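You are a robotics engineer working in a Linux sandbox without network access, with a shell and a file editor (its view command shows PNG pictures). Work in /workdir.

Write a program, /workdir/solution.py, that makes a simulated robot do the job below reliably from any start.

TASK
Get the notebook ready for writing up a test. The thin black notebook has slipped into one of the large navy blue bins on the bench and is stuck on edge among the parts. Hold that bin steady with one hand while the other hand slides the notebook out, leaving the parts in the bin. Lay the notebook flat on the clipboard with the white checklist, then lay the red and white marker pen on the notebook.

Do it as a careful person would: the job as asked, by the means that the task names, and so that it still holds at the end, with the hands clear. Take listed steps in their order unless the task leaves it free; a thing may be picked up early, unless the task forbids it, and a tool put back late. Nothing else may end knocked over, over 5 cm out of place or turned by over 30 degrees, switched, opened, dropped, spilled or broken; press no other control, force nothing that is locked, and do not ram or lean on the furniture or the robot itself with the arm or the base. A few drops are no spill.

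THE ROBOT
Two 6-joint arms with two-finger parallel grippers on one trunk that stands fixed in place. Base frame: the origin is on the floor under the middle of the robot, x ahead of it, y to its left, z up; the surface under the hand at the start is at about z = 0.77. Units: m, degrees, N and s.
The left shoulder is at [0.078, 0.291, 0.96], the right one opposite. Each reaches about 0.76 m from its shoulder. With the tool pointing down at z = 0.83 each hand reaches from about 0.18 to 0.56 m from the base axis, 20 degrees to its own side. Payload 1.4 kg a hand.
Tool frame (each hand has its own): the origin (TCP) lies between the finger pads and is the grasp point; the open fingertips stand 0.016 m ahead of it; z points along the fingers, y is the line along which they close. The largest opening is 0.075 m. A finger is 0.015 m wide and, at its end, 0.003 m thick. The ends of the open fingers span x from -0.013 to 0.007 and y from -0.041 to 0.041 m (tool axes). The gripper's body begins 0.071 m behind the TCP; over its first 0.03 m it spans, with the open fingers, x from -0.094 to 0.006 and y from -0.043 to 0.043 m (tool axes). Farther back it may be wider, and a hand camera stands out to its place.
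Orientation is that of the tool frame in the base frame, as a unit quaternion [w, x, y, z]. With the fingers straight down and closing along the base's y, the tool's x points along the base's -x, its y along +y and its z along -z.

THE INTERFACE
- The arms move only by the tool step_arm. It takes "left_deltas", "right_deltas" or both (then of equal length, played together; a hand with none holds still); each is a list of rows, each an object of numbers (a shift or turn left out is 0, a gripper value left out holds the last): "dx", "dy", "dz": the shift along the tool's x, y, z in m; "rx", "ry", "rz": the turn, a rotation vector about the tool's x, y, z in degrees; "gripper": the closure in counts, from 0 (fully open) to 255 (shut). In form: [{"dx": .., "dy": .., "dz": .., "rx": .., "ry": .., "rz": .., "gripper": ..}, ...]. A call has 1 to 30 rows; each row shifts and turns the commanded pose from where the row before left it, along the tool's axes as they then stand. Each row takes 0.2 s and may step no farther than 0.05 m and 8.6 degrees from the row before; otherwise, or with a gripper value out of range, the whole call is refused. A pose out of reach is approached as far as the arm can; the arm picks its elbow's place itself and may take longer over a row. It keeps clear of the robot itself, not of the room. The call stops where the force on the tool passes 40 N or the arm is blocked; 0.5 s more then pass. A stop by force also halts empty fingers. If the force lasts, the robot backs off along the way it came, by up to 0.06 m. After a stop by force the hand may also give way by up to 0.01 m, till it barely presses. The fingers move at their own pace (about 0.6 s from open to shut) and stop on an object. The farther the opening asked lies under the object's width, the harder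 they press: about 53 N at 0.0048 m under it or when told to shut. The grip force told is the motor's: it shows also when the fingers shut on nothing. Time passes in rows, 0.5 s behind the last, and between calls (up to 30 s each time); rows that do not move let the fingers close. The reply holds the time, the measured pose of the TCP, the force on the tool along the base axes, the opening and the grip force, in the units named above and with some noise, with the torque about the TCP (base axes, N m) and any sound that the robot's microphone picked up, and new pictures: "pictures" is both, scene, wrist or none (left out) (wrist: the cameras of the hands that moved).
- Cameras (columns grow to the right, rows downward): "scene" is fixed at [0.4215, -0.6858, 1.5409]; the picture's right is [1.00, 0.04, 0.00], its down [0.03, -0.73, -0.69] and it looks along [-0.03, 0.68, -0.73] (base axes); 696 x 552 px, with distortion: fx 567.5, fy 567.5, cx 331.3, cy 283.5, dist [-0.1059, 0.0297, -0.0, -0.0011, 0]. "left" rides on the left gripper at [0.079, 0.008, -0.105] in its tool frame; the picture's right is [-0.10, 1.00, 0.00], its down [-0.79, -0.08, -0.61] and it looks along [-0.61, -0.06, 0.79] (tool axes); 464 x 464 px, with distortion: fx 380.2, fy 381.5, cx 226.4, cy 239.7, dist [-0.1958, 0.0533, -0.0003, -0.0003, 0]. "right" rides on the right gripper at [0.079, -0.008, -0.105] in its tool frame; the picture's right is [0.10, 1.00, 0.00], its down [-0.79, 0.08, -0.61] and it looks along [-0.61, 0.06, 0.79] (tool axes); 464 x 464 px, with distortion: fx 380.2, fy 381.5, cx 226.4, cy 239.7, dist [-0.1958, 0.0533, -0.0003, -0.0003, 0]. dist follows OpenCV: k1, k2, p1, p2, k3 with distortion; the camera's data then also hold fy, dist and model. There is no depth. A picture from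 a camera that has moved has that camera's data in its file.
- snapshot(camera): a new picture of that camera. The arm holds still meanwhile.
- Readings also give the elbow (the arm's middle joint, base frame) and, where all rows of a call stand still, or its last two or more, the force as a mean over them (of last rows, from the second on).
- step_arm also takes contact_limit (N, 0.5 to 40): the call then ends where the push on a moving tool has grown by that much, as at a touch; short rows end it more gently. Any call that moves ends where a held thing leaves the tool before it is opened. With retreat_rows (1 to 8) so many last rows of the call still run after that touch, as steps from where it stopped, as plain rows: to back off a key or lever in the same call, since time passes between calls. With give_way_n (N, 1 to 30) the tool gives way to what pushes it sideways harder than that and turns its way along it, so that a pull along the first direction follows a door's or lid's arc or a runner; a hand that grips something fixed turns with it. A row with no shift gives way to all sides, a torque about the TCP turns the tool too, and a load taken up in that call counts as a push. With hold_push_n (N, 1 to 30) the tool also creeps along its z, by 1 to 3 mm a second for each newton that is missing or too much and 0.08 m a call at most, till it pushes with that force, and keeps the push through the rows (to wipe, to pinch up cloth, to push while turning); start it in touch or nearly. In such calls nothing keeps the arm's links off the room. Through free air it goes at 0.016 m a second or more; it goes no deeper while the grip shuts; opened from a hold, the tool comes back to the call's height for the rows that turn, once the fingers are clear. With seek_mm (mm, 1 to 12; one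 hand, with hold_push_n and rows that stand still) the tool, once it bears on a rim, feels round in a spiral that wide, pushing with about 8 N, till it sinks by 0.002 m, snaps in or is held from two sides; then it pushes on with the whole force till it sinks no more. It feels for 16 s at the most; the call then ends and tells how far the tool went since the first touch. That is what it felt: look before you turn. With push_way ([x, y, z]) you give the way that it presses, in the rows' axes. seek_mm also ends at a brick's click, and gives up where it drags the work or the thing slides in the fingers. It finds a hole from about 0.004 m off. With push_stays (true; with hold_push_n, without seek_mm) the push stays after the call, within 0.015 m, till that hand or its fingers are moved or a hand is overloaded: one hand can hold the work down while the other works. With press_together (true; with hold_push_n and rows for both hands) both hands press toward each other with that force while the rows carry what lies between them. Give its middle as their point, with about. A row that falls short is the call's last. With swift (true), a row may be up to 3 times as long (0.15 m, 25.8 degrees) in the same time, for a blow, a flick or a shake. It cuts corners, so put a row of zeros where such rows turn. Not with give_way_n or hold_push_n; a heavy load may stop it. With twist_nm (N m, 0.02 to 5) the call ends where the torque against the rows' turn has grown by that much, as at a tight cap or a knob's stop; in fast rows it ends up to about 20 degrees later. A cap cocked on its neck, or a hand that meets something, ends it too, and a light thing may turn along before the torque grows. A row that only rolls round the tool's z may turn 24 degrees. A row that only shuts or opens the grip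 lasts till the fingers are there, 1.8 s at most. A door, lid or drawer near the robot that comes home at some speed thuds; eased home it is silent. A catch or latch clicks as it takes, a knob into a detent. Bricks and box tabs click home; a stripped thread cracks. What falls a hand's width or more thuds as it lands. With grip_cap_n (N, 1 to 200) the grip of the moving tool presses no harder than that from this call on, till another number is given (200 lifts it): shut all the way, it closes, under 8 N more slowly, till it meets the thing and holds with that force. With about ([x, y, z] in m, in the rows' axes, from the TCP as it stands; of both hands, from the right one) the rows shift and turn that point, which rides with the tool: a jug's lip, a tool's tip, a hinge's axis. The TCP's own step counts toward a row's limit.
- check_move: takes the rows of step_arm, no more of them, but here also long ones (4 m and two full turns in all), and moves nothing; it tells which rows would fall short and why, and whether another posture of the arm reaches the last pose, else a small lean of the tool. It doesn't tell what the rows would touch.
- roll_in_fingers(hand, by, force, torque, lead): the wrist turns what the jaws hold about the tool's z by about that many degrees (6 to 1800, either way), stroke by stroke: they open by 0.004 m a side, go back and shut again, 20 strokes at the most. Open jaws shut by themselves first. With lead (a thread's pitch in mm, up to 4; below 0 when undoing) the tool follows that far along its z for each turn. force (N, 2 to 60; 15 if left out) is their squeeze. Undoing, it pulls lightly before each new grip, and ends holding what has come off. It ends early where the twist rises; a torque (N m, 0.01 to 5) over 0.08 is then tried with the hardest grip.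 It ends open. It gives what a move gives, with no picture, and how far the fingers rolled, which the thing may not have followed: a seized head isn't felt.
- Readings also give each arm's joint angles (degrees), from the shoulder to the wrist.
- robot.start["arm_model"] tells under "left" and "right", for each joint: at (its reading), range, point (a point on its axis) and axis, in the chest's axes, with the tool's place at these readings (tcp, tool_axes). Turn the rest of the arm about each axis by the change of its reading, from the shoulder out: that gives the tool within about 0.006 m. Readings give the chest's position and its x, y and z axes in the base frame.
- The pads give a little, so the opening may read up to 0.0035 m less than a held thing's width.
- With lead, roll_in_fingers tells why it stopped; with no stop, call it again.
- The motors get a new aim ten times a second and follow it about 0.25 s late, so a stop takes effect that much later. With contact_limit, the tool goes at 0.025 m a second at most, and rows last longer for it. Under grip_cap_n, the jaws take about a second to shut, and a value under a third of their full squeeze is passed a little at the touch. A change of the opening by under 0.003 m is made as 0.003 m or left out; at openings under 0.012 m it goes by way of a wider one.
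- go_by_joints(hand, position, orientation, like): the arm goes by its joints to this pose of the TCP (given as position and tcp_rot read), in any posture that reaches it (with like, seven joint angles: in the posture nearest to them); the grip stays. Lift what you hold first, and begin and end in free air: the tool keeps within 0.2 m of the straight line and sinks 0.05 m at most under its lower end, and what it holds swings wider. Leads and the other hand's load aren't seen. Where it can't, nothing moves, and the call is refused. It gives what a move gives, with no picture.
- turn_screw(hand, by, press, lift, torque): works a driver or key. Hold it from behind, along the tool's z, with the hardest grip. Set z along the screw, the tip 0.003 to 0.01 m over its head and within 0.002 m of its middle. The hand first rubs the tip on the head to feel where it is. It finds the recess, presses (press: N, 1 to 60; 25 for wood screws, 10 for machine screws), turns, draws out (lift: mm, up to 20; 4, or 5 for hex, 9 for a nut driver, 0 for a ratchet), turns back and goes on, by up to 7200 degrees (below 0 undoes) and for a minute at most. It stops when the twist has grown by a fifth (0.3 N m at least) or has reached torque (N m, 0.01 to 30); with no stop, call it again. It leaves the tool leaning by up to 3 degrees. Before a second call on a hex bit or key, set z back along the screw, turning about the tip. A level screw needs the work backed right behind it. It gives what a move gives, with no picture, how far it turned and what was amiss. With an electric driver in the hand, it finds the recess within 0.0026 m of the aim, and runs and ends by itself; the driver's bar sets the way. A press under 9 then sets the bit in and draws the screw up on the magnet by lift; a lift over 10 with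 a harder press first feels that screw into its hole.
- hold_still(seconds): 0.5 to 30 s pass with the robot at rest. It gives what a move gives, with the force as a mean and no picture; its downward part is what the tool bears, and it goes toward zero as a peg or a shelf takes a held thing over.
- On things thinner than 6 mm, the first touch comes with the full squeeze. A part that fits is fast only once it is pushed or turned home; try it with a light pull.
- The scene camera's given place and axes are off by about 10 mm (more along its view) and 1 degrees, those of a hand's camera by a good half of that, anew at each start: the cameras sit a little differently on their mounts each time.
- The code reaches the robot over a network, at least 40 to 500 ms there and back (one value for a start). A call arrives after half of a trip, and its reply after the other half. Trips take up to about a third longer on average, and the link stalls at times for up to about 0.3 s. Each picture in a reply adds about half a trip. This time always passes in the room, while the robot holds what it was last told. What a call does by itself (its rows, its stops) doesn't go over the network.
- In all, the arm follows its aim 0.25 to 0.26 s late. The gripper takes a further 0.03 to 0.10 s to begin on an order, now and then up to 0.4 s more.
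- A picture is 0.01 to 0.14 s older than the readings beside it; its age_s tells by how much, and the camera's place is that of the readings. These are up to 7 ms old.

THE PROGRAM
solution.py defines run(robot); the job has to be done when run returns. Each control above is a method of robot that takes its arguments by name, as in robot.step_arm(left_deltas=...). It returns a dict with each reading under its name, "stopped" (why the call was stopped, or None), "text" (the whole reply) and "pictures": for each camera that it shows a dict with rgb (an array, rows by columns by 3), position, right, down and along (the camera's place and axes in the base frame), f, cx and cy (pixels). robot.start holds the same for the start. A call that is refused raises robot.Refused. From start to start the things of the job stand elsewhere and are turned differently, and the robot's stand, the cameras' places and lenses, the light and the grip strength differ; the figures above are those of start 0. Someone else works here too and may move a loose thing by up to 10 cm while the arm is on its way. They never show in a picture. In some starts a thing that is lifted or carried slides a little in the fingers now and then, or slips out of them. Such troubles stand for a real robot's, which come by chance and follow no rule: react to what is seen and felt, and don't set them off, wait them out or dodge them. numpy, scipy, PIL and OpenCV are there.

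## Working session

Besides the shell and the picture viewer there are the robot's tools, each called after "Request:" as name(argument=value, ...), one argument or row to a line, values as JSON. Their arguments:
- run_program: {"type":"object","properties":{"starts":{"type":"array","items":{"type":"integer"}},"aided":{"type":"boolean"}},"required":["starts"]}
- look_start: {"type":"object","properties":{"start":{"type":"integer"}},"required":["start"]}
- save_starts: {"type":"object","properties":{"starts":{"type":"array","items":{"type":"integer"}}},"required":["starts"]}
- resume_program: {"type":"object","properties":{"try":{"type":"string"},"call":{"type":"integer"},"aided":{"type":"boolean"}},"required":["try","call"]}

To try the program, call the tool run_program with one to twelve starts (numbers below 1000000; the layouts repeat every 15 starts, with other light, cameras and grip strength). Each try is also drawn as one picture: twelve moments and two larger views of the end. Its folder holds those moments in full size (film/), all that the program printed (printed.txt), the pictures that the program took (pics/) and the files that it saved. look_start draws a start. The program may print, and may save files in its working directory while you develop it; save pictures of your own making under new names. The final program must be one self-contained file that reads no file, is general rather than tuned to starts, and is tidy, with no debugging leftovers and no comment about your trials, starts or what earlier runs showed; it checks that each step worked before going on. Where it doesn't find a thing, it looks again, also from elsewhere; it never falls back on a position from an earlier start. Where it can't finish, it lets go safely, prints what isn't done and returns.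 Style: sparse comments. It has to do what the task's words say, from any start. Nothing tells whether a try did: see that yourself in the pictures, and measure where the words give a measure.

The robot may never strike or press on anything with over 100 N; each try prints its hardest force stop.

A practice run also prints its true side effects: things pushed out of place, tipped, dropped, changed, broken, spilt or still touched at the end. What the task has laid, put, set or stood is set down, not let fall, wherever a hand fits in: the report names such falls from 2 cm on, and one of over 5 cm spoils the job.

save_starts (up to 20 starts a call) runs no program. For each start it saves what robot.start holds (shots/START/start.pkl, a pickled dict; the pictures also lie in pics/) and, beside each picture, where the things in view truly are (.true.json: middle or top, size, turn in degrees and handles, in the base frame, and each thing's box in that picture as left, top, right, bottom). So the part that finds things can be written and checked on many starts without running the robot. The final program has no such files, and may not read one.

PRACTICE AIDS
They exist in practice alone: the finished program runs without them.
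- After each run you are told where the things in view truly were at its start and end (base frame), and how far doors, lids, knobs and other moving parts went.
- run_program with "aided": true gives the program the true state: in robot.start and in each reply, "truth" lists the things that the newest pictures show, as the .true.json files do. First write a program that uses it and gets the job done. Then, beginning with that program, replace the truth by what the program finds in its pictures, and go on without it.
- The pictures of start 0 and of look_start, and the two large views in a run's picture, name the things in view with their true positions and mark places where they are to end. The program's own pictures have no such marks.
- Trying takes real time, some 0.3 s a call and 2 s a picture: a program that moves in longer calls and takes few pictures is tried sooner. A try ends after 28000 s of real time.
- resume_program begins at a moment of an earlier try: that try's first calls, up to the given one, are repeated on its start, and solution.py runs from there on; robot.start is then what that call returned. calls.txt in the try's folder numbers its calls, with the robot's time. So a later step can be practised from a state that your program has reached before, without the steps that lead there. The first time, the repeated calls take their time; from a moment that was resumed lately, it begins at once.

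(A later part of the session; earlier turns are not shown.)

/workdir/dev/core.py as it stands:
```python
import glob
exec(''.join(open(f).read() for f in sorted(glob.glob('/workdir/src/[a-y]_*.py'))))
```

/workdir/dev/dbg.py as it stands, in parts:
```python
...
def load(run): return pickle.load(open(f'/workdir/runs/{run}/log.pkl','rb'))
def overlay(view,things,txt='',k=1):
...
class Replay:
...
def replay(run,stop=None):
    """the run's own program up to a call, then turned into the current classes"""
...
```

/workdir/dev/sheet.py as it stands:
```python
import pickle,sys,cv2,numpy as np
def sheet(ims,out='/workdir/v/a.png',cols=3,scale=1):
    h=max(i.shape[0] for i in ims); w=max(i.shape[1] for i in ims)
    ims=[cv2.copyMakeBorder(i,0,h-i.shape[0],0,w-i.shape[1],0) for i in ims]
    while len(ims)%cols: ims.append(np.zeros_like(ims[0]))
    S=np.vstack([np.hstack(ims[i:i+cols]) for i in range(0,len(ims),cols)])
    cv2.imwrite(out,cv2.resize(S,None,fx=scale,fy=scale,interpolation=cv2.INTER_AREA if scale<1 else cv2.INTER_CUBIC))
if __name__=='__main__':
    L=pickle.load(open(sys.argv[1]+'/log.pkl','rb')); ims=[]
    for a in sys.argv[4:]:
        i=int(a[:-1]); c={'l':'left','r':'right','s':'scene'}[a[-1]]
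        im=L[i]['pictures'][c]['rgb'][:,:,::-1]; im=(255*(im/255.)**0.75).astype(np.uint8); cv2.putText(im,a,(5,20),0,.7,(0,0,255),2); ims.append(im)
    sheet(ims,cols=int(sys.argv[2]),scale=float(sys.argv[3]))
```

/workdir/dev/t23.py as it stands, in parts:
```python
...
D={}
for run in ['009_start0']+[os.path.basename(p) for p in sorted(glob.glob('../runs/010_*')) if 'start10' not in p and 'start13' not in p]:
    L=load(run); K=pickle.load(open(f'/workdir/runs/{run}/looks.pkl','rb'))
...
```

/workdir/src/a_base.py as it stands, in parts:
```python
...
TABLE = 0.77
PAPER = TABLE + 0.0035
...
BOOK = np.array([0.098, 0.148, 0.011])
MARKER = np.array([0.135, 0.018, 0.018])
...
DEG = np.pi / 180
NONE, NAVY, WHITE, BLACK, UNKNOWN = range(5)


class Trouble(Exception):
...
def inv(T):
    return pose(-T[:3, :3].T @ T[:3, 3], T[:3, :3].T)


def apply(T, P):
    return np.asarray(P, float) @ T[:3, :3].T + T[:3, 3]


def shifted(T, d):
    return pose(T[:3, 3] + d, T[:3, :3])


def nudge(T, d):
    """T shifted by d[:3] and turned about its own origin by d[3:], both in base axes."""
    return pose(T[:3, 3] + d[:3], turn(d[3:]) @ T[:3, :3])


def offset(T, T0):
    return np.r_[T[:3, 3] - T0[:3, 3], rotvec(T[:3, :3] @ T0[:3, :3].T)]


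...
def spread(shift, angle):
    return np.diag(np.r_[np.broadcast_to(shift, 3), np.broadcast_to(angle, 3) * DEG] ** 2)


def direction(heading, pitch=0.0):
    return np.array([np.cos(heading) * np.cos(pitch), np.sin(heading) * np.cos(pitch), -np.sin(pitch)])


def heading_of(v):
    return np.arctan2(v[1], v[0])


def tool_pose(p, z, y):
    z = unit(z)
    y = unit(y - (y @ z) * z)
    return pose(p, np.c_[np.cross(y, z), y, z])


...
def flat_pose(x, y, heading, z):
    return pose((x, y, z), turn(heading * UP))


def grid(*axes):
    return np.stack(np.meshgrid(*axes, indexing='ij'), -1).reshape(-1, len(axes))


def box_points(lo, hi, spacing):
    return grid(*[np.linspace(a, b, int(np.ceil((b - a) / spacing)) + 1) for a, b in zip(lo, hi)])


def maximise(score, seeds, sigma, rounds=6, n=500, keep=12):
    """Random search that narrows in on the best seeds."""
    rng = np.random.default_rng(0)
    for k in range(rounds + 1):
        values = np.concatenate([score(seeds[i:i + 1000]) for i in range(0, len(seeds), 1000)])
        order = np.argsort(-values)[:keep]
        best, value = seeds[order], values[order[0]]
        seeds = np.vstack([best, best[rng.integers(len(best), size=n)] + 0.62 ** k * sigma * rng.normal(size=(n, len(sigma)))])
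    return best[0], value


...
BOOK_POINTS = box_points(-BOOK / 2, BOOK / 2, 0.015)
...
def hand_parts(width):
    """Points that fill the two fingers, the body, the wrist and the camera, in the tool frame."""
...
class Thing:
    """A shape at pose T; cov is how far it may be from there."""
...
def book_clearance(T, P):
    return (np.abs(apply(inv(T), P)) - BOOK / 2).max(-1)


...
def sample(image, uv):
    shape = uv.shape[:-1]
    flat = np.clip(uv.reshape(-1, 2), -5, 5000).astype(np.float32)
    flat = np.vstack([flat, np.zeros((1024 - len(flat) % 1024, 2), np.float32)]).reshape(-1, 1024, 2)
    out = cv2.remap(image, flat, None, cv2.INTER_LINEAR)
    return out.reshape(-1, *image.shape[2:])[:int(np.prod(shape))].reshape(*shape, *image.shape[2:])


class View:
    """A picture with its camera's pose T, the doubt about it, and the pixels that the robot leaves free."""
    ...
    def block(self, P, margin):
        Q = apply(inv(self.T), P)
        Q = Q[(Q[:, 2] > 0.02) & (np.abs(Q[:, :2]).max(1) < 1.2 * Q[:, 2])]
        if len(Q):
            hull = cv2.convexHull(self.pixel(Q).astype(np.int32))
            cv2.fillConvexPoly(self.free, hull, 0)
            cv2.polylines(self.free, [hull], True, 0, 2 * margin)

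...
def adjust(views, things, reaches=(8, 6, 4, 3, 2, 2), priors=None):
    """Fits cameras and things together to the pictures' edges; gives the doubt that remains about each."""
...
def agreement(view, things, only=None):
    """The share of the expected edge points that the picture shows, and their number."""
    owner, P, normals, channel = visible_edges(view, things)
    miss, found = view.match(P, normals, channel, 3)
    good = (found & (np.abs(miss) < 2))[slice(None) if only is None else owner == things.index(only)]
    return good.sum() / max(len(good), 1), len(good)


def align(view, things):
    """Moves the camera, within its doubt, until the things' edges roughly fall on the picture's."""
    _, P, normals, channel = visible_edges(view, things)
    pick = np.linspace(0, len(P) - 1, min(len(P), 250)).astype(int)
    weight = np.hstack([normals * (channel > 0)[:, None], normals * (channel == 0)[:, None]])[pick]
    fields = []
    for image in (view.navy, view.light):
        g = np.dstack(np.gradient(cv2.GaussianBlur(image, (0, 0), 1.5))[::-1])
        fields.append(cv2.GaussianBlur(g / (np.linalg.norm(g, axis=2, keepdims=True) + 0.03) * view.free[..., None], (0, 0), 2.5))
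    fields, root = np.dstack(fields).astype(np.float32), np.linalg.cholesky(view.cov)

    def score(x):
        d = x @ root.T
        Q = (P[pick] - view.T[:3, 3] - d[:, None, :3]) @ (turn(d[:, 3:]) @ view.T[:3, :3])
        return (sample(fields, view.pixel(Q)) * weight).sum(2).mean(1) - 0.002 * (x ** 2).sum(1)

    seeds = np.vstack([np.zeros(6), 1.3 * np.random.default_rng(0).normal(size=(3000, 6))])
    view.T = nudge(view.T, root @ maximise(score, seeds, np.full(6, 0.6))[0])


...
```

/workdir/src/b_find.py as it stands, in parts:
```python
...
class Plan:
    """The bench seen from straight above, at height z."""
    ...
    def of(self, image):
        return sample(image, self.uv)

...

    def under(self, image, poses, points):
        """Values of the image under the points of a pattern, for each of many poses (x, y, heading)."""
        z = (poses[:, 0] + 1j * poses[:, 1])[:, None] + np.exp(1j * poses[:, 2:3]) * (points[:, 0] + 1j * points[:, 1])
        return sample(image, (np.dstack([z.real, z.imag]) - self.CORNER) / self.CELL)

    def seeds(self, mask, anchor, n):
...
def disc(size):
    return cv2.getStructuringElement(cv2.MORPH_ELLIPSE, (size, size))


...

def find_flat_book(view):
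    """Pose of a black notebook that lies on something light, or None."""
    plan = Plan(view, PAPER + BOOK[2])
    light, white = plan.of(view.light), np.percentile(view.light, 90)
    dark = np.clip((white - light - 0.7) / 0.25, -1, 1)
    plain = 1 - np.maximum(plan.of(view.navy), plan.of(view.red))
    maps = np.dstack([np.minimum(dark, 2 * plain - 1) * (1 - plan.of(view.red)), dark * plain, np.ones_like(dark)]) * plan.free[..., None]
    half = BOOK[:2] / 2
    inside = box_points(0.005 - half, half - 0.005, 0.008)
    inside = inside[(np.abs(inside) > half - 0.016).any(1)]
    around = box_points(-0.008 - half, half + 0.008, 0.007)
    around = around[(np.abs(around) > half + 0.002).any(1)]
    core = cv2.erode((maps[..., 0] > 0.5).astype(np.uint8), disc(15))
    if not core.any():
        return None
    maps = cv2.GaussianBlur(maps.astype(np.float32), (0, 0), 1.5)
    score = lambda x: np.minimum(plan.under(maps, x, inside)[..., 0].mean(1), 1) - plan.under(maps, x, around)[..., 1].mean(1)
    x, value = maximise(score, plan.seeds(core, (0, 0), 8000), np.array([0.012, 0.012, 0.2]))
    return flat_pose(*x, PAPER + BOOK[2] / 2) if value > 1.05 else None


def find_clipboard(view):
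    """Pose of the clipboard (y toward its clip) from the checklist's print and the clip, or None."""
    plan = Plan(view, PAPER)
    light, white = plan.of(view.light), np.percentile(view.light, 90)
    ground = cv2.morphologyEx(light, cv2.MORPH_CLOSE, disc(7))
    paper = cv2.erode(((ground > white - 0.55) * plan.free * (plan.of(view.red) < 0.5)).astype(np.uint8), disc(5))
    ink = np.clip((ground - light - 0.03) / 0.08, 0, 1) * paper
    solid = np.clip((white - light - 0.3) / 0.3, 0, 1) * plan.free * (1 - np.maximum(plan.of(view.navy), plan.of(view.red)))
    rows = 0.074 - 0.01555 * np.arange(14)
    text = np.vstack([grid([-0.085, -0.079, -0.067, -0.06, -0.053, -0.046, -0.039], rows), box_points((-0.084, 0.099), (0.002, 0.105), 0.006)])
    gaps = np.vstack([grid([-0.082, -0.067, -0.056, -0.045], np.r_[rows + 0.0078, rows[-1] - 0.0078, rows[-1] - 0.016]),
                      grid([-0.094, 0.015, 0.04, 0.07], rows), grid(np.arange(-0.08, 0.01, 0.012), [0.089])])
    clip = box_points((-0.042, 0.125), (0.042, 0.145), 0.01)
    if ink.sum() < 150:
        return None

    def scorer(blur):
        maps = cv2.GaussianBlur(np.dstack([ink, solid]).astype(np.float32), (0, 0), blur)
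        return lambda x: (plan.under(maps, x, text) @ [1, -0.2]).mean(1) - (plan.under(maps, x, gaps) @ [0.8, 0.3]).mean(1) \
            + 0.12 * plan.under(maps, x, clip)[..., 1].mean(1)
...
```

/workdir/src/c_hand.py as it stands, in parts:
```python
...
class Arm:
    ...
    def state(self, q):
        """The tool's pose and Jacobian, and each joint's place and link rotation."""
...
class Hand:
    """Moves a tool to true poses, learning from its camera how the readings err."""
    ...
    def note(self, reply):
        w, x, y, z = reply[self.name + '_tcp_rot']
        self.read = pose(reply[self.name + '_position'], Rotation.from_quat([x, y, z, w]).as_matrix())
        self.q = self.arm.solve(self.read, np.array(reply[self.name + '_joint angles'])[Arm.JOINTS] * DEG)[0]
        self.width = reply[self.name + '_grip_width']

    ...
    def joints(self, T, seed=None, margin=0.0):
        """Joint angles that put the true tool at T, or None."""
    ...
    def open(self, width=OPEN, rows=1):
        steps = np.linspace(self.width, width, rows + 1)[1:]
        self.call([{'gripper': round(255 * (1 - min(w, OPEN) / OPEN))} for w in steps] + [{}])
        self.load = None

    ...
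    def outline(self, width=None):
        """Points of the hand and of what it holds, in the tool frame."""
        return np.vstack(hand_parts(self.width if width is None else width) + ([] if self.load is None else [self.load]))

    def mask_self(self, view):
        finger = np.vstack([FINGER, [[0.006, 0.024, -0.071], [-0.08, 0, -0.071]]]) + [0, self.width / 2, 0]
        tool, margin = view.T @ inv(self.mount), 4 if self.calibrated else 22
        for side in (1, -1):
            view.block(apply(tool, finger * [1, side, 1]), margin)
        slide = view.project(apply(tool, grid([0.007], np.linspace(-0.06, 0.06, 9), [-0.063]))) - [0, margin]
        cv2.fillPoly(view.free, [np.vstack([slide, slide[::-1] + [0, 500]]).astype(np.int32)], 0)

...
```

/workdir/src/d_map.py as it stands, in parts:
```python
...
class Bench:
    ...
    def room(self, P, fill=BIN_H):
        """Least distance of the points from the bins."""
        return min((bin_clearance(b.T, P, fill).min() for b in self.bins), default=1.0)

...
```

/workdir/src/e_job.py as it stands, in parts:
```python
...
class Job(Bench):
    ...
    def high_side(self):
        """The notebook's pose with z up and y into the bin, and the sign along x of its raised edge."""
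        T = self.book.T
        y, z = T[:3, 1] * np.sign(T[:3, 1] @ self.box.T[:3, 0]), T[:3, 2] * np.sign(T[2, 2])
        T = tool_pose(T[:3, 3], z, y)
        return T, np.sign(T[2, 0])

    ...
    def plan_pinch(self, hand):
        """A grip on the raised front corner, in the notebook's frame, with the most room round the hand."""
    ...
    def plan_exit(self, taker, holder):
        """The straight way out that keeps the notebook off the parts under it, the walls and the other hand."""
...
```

Request:
resume_program(
  try="010_start3",
  call=11,
)

```text
start 3: the program ran to its end; ended at 38 s after 18 calls; force stops 0; side effects: log book doesn't lie flat; picture: runs/012_start3/film.png
truly, at the start (base frame, m): large navy bin middle [0.714, 0.065, 0.82], turned -116.0 degrees; notebook middle [0.687, 0.088, 0.836], turned -98.0 degrees; clipboard middle [0.355, -0.168, 0.779], turned -26.0 degrees; marker pen middle [0.464, 0.191, 0.779], turned 29.0 degrees; small solenoid middle [0.433, -0.377, 0.811], turned -116.0 degrees; small motor middle [0.502, -0.232, 0.811], turned -116.0 degrees; nylon bush middle [0.489, -0.387, 0.811], turned -116.0 degrees; large navy bin middle [0.499, -0.386, 0.82], turned -116.0 degrees; small solenoid middle [0.552, -0.255, 0.811], turned -116.0 degrees; large navy bin middle [0.553, -0.273, 0.82], turned -116.0 degrees; small motor middle [0.537, -0.415, 0.811], turned -116.0 degrees; nylon bush middle [0.598, -0.287, 0.811], turned -116.0 degrees; nylon bush middle [0.56, -0.111, 0.811], turned -116.0 degrees; small motor middle [0.6, -0.155, 0.811], turned -116.0 degrees; large navy bin middle [0.606, -0.16, 0.82], turned -116.0 degrees; wooden strip middle [0.23, -0.48, 0.775], turned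 -115.0 degrees
truly, at the end (base frame, m): large navy bin middle [0.714, 0.065, 0.82], turned -116.0 degrees; notebook middle [0.687, 0.088, 0.836], turned -98.0 degrees; clipboard middle [0.355, -0.168, 0.779], turned -26.0 degrees; marker pen middle [0.464, 0.191, 0.779], turned 29.0 degrees; nylon bush middle [0.56, -0.111, 0.811], turned -116.0 degrees; small motor middle [0.502, -0.232, 0.811], turned -116.0 degrees; small solenoid middle [0.595, -0.038, 0.811], turned -116.0 degrees; small motor middle [0.6, -0.155, 0.811], turned -116.0 degrees; small solenoid middle [0.552, -0.255, 0.811], turned -116.0 degrees; large navy bin middle [0.606, -0.16, 0.82], turned -116.0 degrees; large navy bin middle [0.553, -0.273, 0.82], turned -116.0 degrees; nylon bush middle [0.645, -0.062, 0.811], turned -116.0 degrees; small solenoid middle [0.433, -0.377, 0.811], turned -116.0 degrees; small solenoid middle [0.645, -0.189, 0.811], turned -116.0 degrees; large navy bin middle [0.66, -0.048, 0.82], turned -116.0 degrees; nylon bush middle [0.598, -0.287, 0.811], turned -116.0 degrees
20.9 [39.2, 64.6, 0.0, 21.1, 54.1, 103.2, 17.5] [-5.4, -5.9, 0.2]
  21.9 [39.3, 64.6, 0.0, 21.5, 54.7, 103.2, 17.4] [-5.7, -5.4, -0.8]
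  23.5 [39.3, 64.6, 0.0, 23.4, 54.7, 103.2, 17.4] [-16.5, -14.1, -5.6]
  25.6 [39.3, 64.6, 0.0, 23.4, 54.7, 103.2, 17.4] [-16.5, -13.7, -6.1]
  28.4 [39.3, 64.6, 0.0, 23.4, 54.7, 103.2, 17.4] [-16.6, -13.5, -5.7]
30.8 [35.6, 22.3, 0.0, 76.8, 77.5, 93.2, 59.6] [6.1, 4.6, 2.1]
  31.8 [35.5, 22.1, 0.0, 76.8, 77.1, 93.0, 59.5] [4.4, 4.7, 3.1]
  33.3 [35.4, 22.1, 0.0, 77.2, 77.2, 93.0, 59.5] [4.0, 3.9, 2.5]
  35.5 [35.4, 22.1, 0.0, 77.3, 77.2, 93.0, 59.5] [3.8, 2.8, 2.4]
  38.4 [35.4, 22.1, 0.0, 77.3, 77.2, 93.0, 59.5] [3.6, 3.7, 1.3]
```

```bash
cd /workdir/dev && cat > t26.py <<'E'
from dbg import *
from core import *
L0=load('010_start3'); K=pickle.load(open(f'/workdir/runs/010_start3/looks.pkl','rb'))
bins=[Thing(BIN_SHAPE,T,spread(1e-4,.01)) for b,T in K[3]['things'] if not b]
R=Replay(L0); h=Hand(R,'right'); h.mount=K[-1]['mount']; h.calibrated=True
for i,r in enumerate(load('012_start3')):
    if 'right_position' in r: h.note(r); t=r['time_s']; continue
    v=View(r['pictures']['right']); T0=v.T; h.mask_self(v); things=[copy.copy(b) for b in bins]
    v.T=nudge(v.T,np.r_[.02,0,-.01,np.array([-3,1,-2])*DEG])
    for rep in range(3):
        v.cov=spread(.02,5); align(v,things)
    adjust([v],things,(12,8,6,4,3,2,2)); a=agreement(v,things); raw=offset(v.T,T0)
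    print(t,f'{a[0]:.2f}',(h.q/DEG).round(1),(raw[:3]*1e3).round(),(raw[3:]/DEG).round(1))
E
python3 t26.py
```

```text
20.9 0.95 [ 39.2  65.1  20.2  54.6 103.2  17.5] [  3.  -4. -33.] [-4.9  5.9 -2. ]
21.9 0.96 [ 39.3  64.7  21.3  54.8 103.2  17.5] [  3.  -4. -26.] [-4.1  4.8 -2. ]
23.5 0.96 [ 39.3  64.6  23.4  54.7 103.3  17.5] [  8.   1. -11.] [-1.5  1.7 -1.9]
25.6 0.96 [ 39.3  64.6  23.5  54.6 103.3  17.5] [  8.   1. -11.] [-1.5  1.7 -2. ]
30.8 0.98 [35.6 22.3 76.7 77.5 93.2 59.5] [35. 12. 16.] [ 1.  -6.  -1.8]
31.8 0.93 [35.5 22.1 76.8 77.1 93.  59.5] [30.  4. -1.] [-1.9 -1.4 -1.6]
33.3 0.92 [35.4 22.1 77.2 77.2 92.9 59.5] [25.  1. -8.] [-3.5  0.9 -1.6]
35.5 0.93 [35.4 22.1 77.2 77.2 92.9 59.5] [26.  1. -8.] [-3.5  1.  -1.6]
```

```bash
cd /workdir/dev && cat > t27.py <<'E'
from dbg import *
from core import *
L=load('010_start11'); print([l for l in L[-1]['text'].split('\n') if 'reach' in l or 'stop' in l], L[-1]['left_joint angles'])
j=replay('009_start0',19); l,r=j.hands
print('range',(l.arm.range/DEG).T.round(),(r.arm.range/DEG).T.round(),l.arm.axes[0],r.arm.axes[0])
T,J,P,_=r.arm.state(r.q); print('joints in tool',apply(inv(T),P).round(3))
for h in j.hands: h.mean[:]=0
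class Fake:
    def __init__(s,h,T): s.pose=T; s.outline=lambda w=None:np.vstack(hand_parts(.003 if h is l else .013))
    def __getattr__(s,n): return getattr(r,n)
for pitch in (45,40,35,30,25):
  for along in (.018,.006):
    z=direction(0,pitch*DEG); tip=np.array([BIN_SLOPE-BIN_L/2+along+.01,(BIN_W-BIN_WALL)/2,PART_H+.004]); G=j.box.T@tool_pose(tip-TIP*z,z,np.array([0.,1,0]))
    q=l.joints(G)
    if q is None: print(pitch,along,None); continue
    l.q=q; l.width=.003
    g=j.plan_pinch(r); r.q=r.joints(j.book.T@g); r.width=.013
    book,grip=j.high_side()[0],r.pose; steps=np.linspace(0,1,9)
    P,mine=apply(book,BOOK_POINTS),apply(grip,np.vstack(hand_parts(BOOK[2]))); theirs=apply(l.pose,l.outline()); tree=cKDTree(theirs)
    try: sh=j.plan_exit(r,l)
    except Trouble as e: print(pitch,along,e); continue
    print(pitch,along,(q/DEG).round(),'low',round(theirs[:,2].min()-TABLE,3),'pinch',(r.q/DEG).round(),'exit',(sh@j.box.T[:3,:3]).round(3),'book-holder',round(min(book_clearance(shifted(book,s*sh),theirs).min() for s in steps),3),'hand-hand',round(min(tree.query(mine+s*sh)[0].min() for s in steps),3),'walls',np.array([j.room(P+s*sh,0) for s in steps]).round(3))
E
python3 t27.py
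```

```text
['left hand out of reach, approached as far as the arm can: row 4 (row 4: the arm would meet the other arm; short by 0.008 m and 0.0 degrees)'] [63.6, 62.3, 0.0, 39.1, 63.2, 89.2, -87.9]
ended End() 19
range [[-148.  -88.    2.  -88.    2. -118.]
 [ 173.  118.  175.   88.  178.  118.]] [[-148.  -88.    2.  -88.    2. -118.]
 [ 173.  118.  175.   88.  178.  118.]] [ 0.  0. -1.] [0. 0. 1.]
joints in tool [[ 0.148 -0.408  0.009]
 [ 0.138 -0.388 -0.03 ]
 [ 0.06  -0.229 -0.226]
 [-0.045 -0.001 -0.24 ]
 [-0.06   0.036 -0.166]
 [-0.044 -0.    -0.131]]
45 0.018 None
45 0.006 [ 13.  73.  25.  38.  80. -10.] low 0.079 pinch [ 37.  64.  48.  21. 117.  84.] exit [-0.112 -0.042  0.105] book-holder 0.008 hand-hand 0.017 walls [0.004 0.009 0.01  0.007 0.01  0.013 0.018 0.022 0.027]
40 0.018 [13. 68. 37. 25. 80. -9.] low 0.077 pinch [ 37.  64.  48.  21. 117.  84.] exit [-0.049 -0.063  0.105] book-holder 0.01 hand-hand 0.019 walls [0.004 0.004 0.005 0.007 0.011 0.013 0.016 0.019 0.021]
40 0.006 [13. 63. 48. 20. 79. -9.] low 0.077 pinch [ 37.  64.  48.  21. 117.  84.] exit [-0.07  -0.063  0.105] book-holder 0.01 hand-hand 0.017 walls [0.004 0.004 0.005 0.007 0.011 0.013 0.016 0.019 0.021]
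35 0.018 [13. 62. 53. 11. 79. -8.] low 0.062 pinch [ 37.  64.  48.  21. 117.  84.] exit [-0.07  -0.063  0.105] book-holder 0.008 hand-hand 0.017 walls [0.004 0.004 0.005 0.007 0.011 0.013 0.016 0.019 0.021]
35 0.006 [12. 58. 60.  8. 78. -8.] low 0.062 pinch [ 37.  64.  48.  21. 117.  84.] exit [-0.091 -0.063  0.105] book-holder 0.009 hand-hand 0.017 walls [0.004 0.007 0.005 0.007 0.011 0.013 0.016 0.019 0.021]
30 0.018 [12. 59. 63. -1. 78. -7.] low 0.048 pinch [ 37.  64.  48.  21. 117.  84.] exit [-0.091 -0.063  0.105] book-holder 0.006 hand-hand 0.018 walls [0.004 0.007 0.005 0.007 0.011 0.013 0.016 0.019 0.021]
30 0.006 [12. 56. 69. -3. 77. -7.] low 0.048 pinch [ 37.  64.  48.  21. 117.  84.] exit [-0.091 -0.063  0.105] book-holder 0.005 hand-hand 0.019 walls [0.004 0.007 0.005 0.007 0.011 0.013 0.016 0.019 0.021]
25 0.018 [ 12.  57.  70. -12.  77.  -6.] low 0.034 pinch [ 37.  64.  48.  21. 117.  84.] exit [-0.112 -0.063  0.105] book-holder 0.005 hand-hand 0.016 walls [0.004 0.009 0.005 0.007 0.01  0.013 0.016 0.019 0.027]
25 0.006 [ 12.  54.  76. -14.  77.  -6.] low 0.034 pinch [ 37.  64.  48.  21. 117.  84.] exit [-0.112 -0.063  0.105] book-holder 0.002 hand-hand 0.017 walls [0.004 0.009 0.005 0.007 0.01  0.013 0.016 0.019 0.027]
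```

```bash
cd /workdir/dev && cat > t28.py <<'E'
from dbg import *
from core import *
ims=[]
for run,idx in (('009_start0',[64,67]),('010_start8',[65,69])):
    L=load(run); K={k['i']:k for k in pickle.load(open(f'/workdir/runs/{run}/looks.pkl','rb'))}
    for i in idx:
        k=K[i]; v=M.View(L[i]['pictures'][k['hand']]); v.T=k['T']; v.free=k['free'].astype(np.float32)
        T=find_clipboard(v); print(run,i,None if T is None else (T[:2,3],heading_of(T[:,0])/DEG))
        p=Plan(v,PAPER); top=np.clip(p.of(v.rgb),0,255).astype(np.uint8)[120:500,50:350,::-1]
        ims.append(np.vstack([overlay(v,[],f"{run[4:]} {i}"),cv2.resize(top,(464,588))]))
sheet(ims,cols=4,scale=.85)
E
python3 t28.py
```

```text
009_start0 64 (array([ 0.374 , -0.1764]), np.float64(-24.977607599052586))
009_start0 67 (array([ 0.3793, -0.1829]), np.float64(-26.812604591669437))
010_start8 65 None
010_start8 69 (array([ 0.3638, -0.1735]), np.float64(-27.332661525367225))
```

View /workdir/v/a.png

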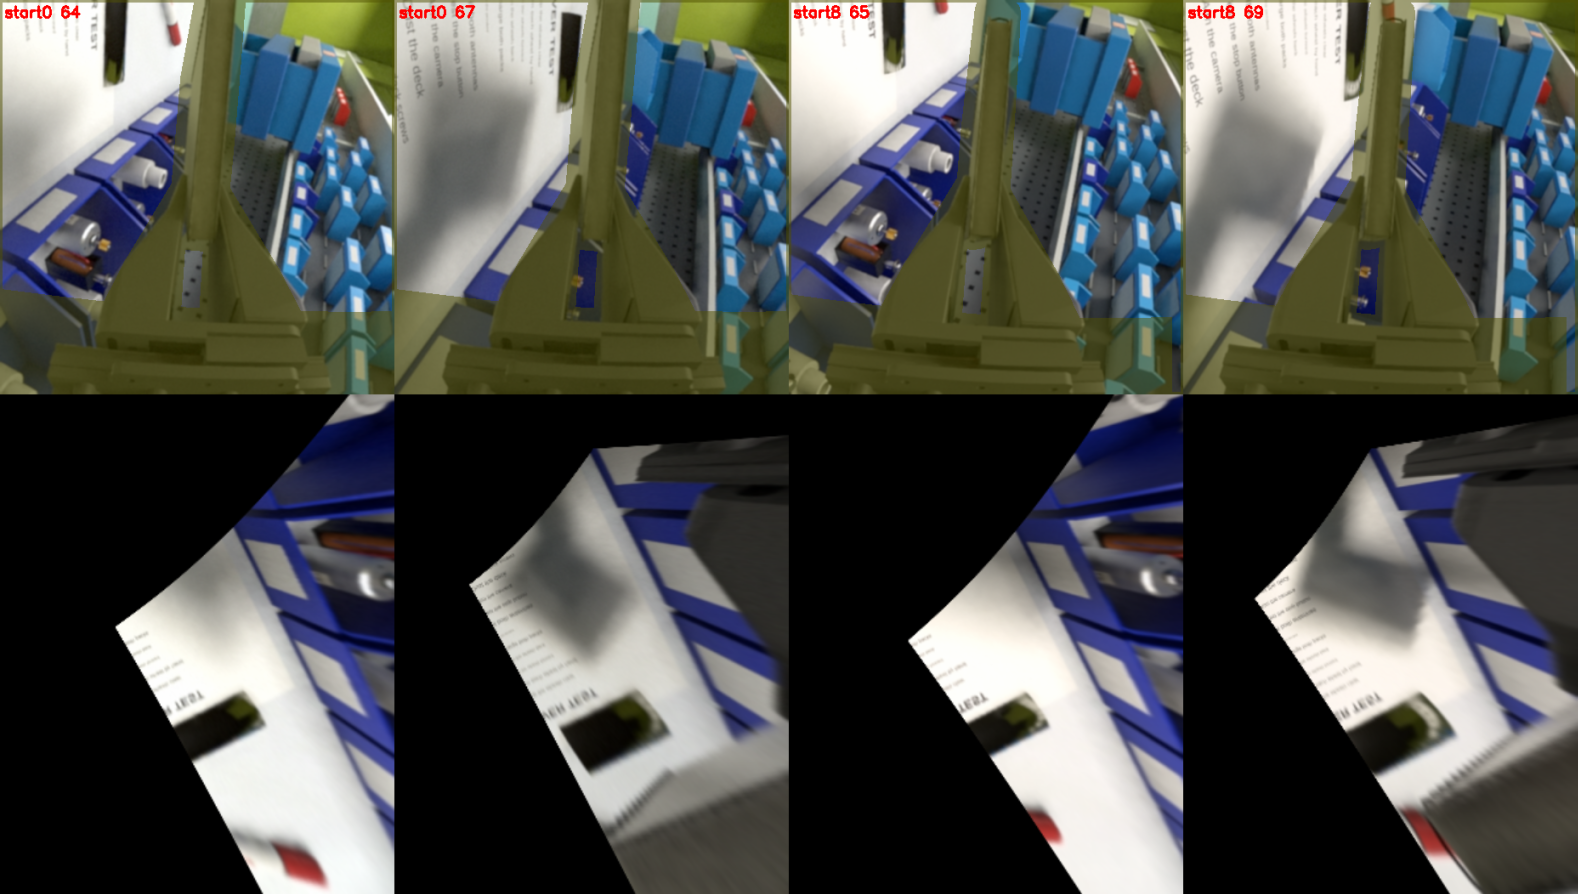

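```bash
cd /workdir && python3 - <<'E'
a=open('src/a_base.py').read()
a=a.replace("NONE, NAVY, WHITE, BLACK, UNKNOWN = range(5)\n","NONE, NAVY, WHITE, BLACK, UNKNOWN = range(5)\nRANDOM = np.random.default_rng(0)\n")
a=a.replace("    rng = np.random.default_rng(0)\n","").replace("rng.","RANDOM.").replace("1.3 * np.random.default_rng(0).normal","1.3 * RANDOM.normal")
open('src/a_base.py','w').write(a)
b=open('src/b_find.py').read()
b=b.replace("        rng = np.random.default_rng(0)\n","").replace("rng.","RANDOM.").replace("np.random.default_rng(0).","RANDOM.")
b=b.replace('''    def under(self, image, poses, points):
        """Values of the image under the points of a pattern, for each of many poses (x, y, heading)."""
        z = (poses[:, 0] + 1j * poses[:, 1])[:, None] + np.exp(1j * poses[:, 2:3]) * (points[:, 0] + 1j * points[:, 1])
        return sample(image, (np.dstack([z.real, z.imag]) - self.CORNER) / self.CELL)
''','''    def layers(self, blur, *images):
        return cv2.GaussianBlur((np.dstack([*images, self.free]) * self.free[..., None]).astype(np.float32), (0, 0), blur)

    def under(self, layers, poses, points, least=0.6):
        """Each layer's mean under the visible points of a pattern, for many poses (x, y, heading); less if few are visible."""
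        z = (poses[:, 0] + 1j * poses[:, 1])[:, None] + np.exp(1j * poses[:, 2:3]) * (points[:, 0] + 1j * points[:, 1])
        means = sample(layers, (np.dstack([z.real, z.imag]) - self.CORNER) / self.CELL).mean(1)
        return means[:, :-1] / np.maximum(means[:, -1:], least)
''')
i=b.index('def find_flat_book')
b=b[:i]+'''def find_flat_book(view):
    """Pose of a black notebook that lies on something light, or None."""
    plan = Plan(view, PAPER + BOOK[2])
    dark = np.clip((np.percentile(view.light, 90) - plan.of(view.light) - 0.7) / 0.25, -1, 1)
    red = plan.of(view.red)
    plain = 1 - np.maximum(np.clip(3 * plan.of(view.blue) - 1, 0, 1), red)
    maps = plan.layers(1.5, np.minimum(dark, 2 * plain - 1) * (1 - red), dark * plain)
    half = BOOK[:2] / 2
    inside = box_points(0.005 - half, half - 0.005, 0.008)
    inside = inside[(np.abs(inside) > half - 0.016).any(1)]
    around = box_points(-0.008 - half, half + 0.008, 0.007)
    around = around[(np.abs(around) > half + 0.002).any(1)]
    core = cv2.erode((maps[..., 0] > 0.5).astype(np.uint8), disc(15))
    if not core.any():
        return None
    score = lambda x: plan.under(maps, x, inside)[:, 0] - plan.under(maps, x, around)[:, 1]
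    x, value = maximise(score, plan.seeds(cv2.dilate(core, disc(41)), (0, 0), 12000), np.array([0.012, 0.012, 0.2]))
    VAL.append(value)
    return flat_pose(*x, PAPER + BOOK[2] / 2) if value > 1.05 else None


def find_clipboard(view):
    """Pose of the clipboard (y toward its clip) from the checklist's print and the clip, or None."""
    plan = Plan(view, PAPER)
    light, white = plan.of(view.light), np.percentile(view.light, 90)
    ground = cv2.morphologyEx(light, cv2.MORPH_CLOSE, disc(7))
    paper = cv2.erode(((ground > white - 0.55) * plan.free * (plan.of(view.red) < 0.5)).astype(np.uint8), disc(5))
    ink = np.clip((ground - light - 0.03) / 0.08, 0, 1) * paper
    solid = np.clip((white - light - 0.3) / 0.3, 0, 1) * (1 - np.maximum(plan.of(view.navy), plan.of(view.red)))
    rows = 0.074 - 0.01555 * np.arange(14)
    text = np.vstack([grid([-0.085, -0.079, -0.067, -0.06, -0.053, -0.046, -0.039], rows), box_points((-0.084, 0.099), (0.002, 0.105), 0.006)])
    gaps = np.vstack([grid([-0.082, -0.067, -0.056, -0.045], np.r_[rows + 0.0078, rows[-1] - 0.0078, rows[-1] - 0.016]),
                      grid([-0.094, 0.015, 0.04, 0.07], rows), grid(np.arange(-0.08, 0.01, 0.012), [0.089])])
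    clip = box_points((-0.042, 0.125), (0.042, 0.145), 0.01)
    if ink.sum() < 150:
        return None

    def scorer(blur):
        maps = plan.layers(blur, ink, solid)
        return lambda x: (plan.under(maps, x, text) @ [1, -0.2] - plan.under(maps, x, gaps) @ [0.8, 0.3]
                          + 0.12 * plan.under(maps, x, clip)[:, 1])

    rough = maximise(scorer(2.5), plan.seeds(ink > 0.5, (-0.055, 0), 8000), np.array([0.012, 0.012, 0.12]))[0]
    shifts = np.arange(-6, 7)[:, None] * 0.01555 / 2 * np.r_[-np.sin(rough[2]), np.cos(rough[2]), 0]
    seeds = (rough + shifts[:, None] + RANDOM.normal(size=(1, 150, 3)) * [0.003, 0.003, 0.04]).reshape(-1, 3)
    x, value = maximise(scorer(0.8), seeds, np.array([0.002, 0.002, 0.02]), 4)
    VAL.append(value)
    return flat_pose(*x, PAPER) if value > 0.25 else None


def find_marker(view, level=TABLE):
    """Pose of the marker (x toward its cap) if it lies on this level, or None."""
    z = level + MARKER[2] / 2
    plan = Plan(view, z)
    red = plan.of(view.red) * plan.free
    pale = np.clip((plan.of(view.light) - np.percentile(view.light, 90) + 0.9) / 0.3, 0, 1)
    end = MARKER[0] / 2
    cap, tail = box_points((end - 0.044, -0.005), (end - 0.003, 0.005), 0.004), box_points((0.002 - end, -0.004), (0.008 - end, 0.004), 0.003)
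    barrel = box_points((0.018 - end, -0.003), (end - 0.056, 0.003), 0.006)
    around = box_points((-end - 0.008, -0.016), (end + 0.008, 0.016), 0.004)
    around = around[(np.abs(around) > [end + 0.003, 0.013]).any(1)]
    if (red > 0.7).sum() < 60:
        return None
    maps = plan.layers(1.5, red, pale)
    parts = ((cap, [1, 0]), (tail, [1, 0]), (barrel, [-1, 1]), (around, [-1, 0]))
    marks = lambda x: [plan.under(maps, x, points, 1) @ weights for points, weights in parts]
    x, _ = maximise(lambda x: np.dot([1.5, 1, 0.7, 3], marks(x)), plan.seeds(red > 0.7, (end - 0.024, 0), 6000), np.array([0.005, 0.005, 0.08]))
    VAL.append(np.ravel(marks(x[None])).round(2))
    return flat_pose(*x, z) if (np.ravel(marks(x[None])) > [0.6, 0.35, 0.45, -0.25]).all() else None


VAL = []
'''
open('src/b_find.py','w').write(b)
E
cd dev; cat > t29.py <<'E'
from dbg import *
from core import *
import glob,os
B=flat_pose(.355,-.168,-26*DEG,PAPER)
for run in sys.argv[1:]:
    L=load(run); K=pickle.load(open(f'/workdir/runs/{run}/looks.pkl','rb')); out=[]
    for k in K:
        if 'map_bins' in k['stack'] or 'hold_bin' in k['stack'] or 'search_bins' in k['stack']: continue
        v=View(L[k['i']]['pictures'][k['hand']]); v.T=k['T']; v.free=k['free'].astype(np.float32)
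        VAL.clear(); T=find_flat_book(v); s=f"{k['i']}{k['hand'][0]}:{k['stack'][1][:7]}"
        if VAL and VAL[0]>.7: s+=f" B{VAL[0]:.2f}"+('' if T is None else str(((inv(B)@T)[:2,3]*1e3).round().astype(int))+f'{heading_of((inv(B)@T)[:,0])/DEG%180:.0f}')
        if T is not None: v.block(apply(T,BOOK_POINTS),6)
        VAL.clear(); T=find_clipboard(v)
        if VAL and VAL[0]>.12: s+=f" C{VAL[0]:.2f}"+('' if T is None else str(((inv(B)@T)[:2,3]*1e3).round().astype(int))+f'{heading_of((inv(B)@T)[:,0])/DEG:.0f}')
        out.append(s)
    print(run[4:],' | '.join(out))
E
python3 t29.py 009_start0 010_start1 010_start2 010_start8 010_start11 010_start13 010_start5
```

```text
start0 19r:scan C0.78[1 0]-0 | 34r:take_ou C0.16 | 37r:take_ou C0.14 | 62l:take_ou B0.71 C0.22 | 64r:lay_boo B0.80 C0.36[20  1]1 | 67r:lay_boo B0.93 C0.59[10 -3]-2 | 84r:peer B1.96[  1 -12]149 C0.76[1 0]-0 | 87l:scan B1.12[ 85 502]77 C0.13 | 89l:take_ma C0.18 | 103l:lay_mar B1.58[  4 -10]151 C0.62[2 0]-0 | 115r:peer B1.84[ -1 -12]149 C0.76[2 0]-0
start1 19r:scan B0.78 C0.43[ -6 -23]-0 | 33r:take_ou | 36r:take_ou C0.15 | 66l:take_ou C0.23 | 68r:lay_boo B1.04 C0.62[31 -2]5 | 71r:lay_boo B0.92 C0.29[30 -5]3 | 92r:peer B1.78[ 10 -19]159 C0.71[30  0]5 | 95l:scan C0.13 | 97l:scan B1.05[ 63 521]89 C0.13 | 100r:scan B1.81[  9 -18]158 C0.55[31  2]6 | 102r:scan B1.78[ 10 -21]159 C0.66[30 -1]6 | 104r:scan B1.27[ 164 -332]96 C0.20
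start2 17r:scan C0.76[ 7 -1]2 | 30r:take_ou C0.14 | 33r:take_ou C0.21 | 59l:take_ou B0.96 C0.29[248 322]-2 | 61r:lay_boo B0.74 C0.14 | 65r:lay_boo B1.01 C0.53[22 -2]1 | 83r:peer B1.92[ 16 -11]133 C0.78[ 7 -2]2 | 86l:scan B1.12[ 67 514]92 | 89r:scan B1.93[15 -9]133 C0.74[ 7 -1]2 | 92l:scan B1.06[ 77 518]90 | 94l:take_ma | 107l:lay_mar B1.25[-23 -33]135 C0.15 | 122r:peer B1.80[ 15 -11]133 C0.77[ 7 -2]2
start8 19r:scan C0.59[12  0]-0 | 33r:take_ou C0.13 | 37r:take_ou C0.14 | 63l:take_ou C0.22 | 65r:lay_boo B0.81 C0.14 | 69r:lay_boo B1.01 C0.53[10 -1]-2 | 89r:peer B1.83[ 11 -12]130 C0.74[-7  0]-1 | 92l:scan B1.09[ 78 509]87 | 95r:scan B1.74[ 10 -10]130 C0.52[0 0]-0 | 98l:scan B0.93 | 101r:scan B1.90[ 11 -12]130 C0.77[-6  1]-1 | 103r:scan B1.38[ 10 -19]131 C0.24
start11 17r:scan C0.75[29  8]4 | 30r:take_ou | 33r:take_ou C0.13 | 61l:take_ou C0.21 | 63r:lay_boo B0.77 C0.46[45  8]4 | 67r:lay_boo B1.08[ 11 170]7 C0.14 | 85r:peer B1.97[33 -3]145 C0.70[27  6]4 | 88l:scan B1.14[ 67 528]95 C0.15 | 90l:take_ma B0.84 | 105l:lay_mar B1.41[31 -3]143 C0.17
start13 17r:scan | 19r:scan C0.63[-6 -9]-1 | 33r:take_ou | 36r:take_ou | 64l:take_ou B0.90 C0.28[245 312]-3 | 66r:lay_boo B0.70 C0.12
start5 17r:scan C0.61[22  2]2
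```

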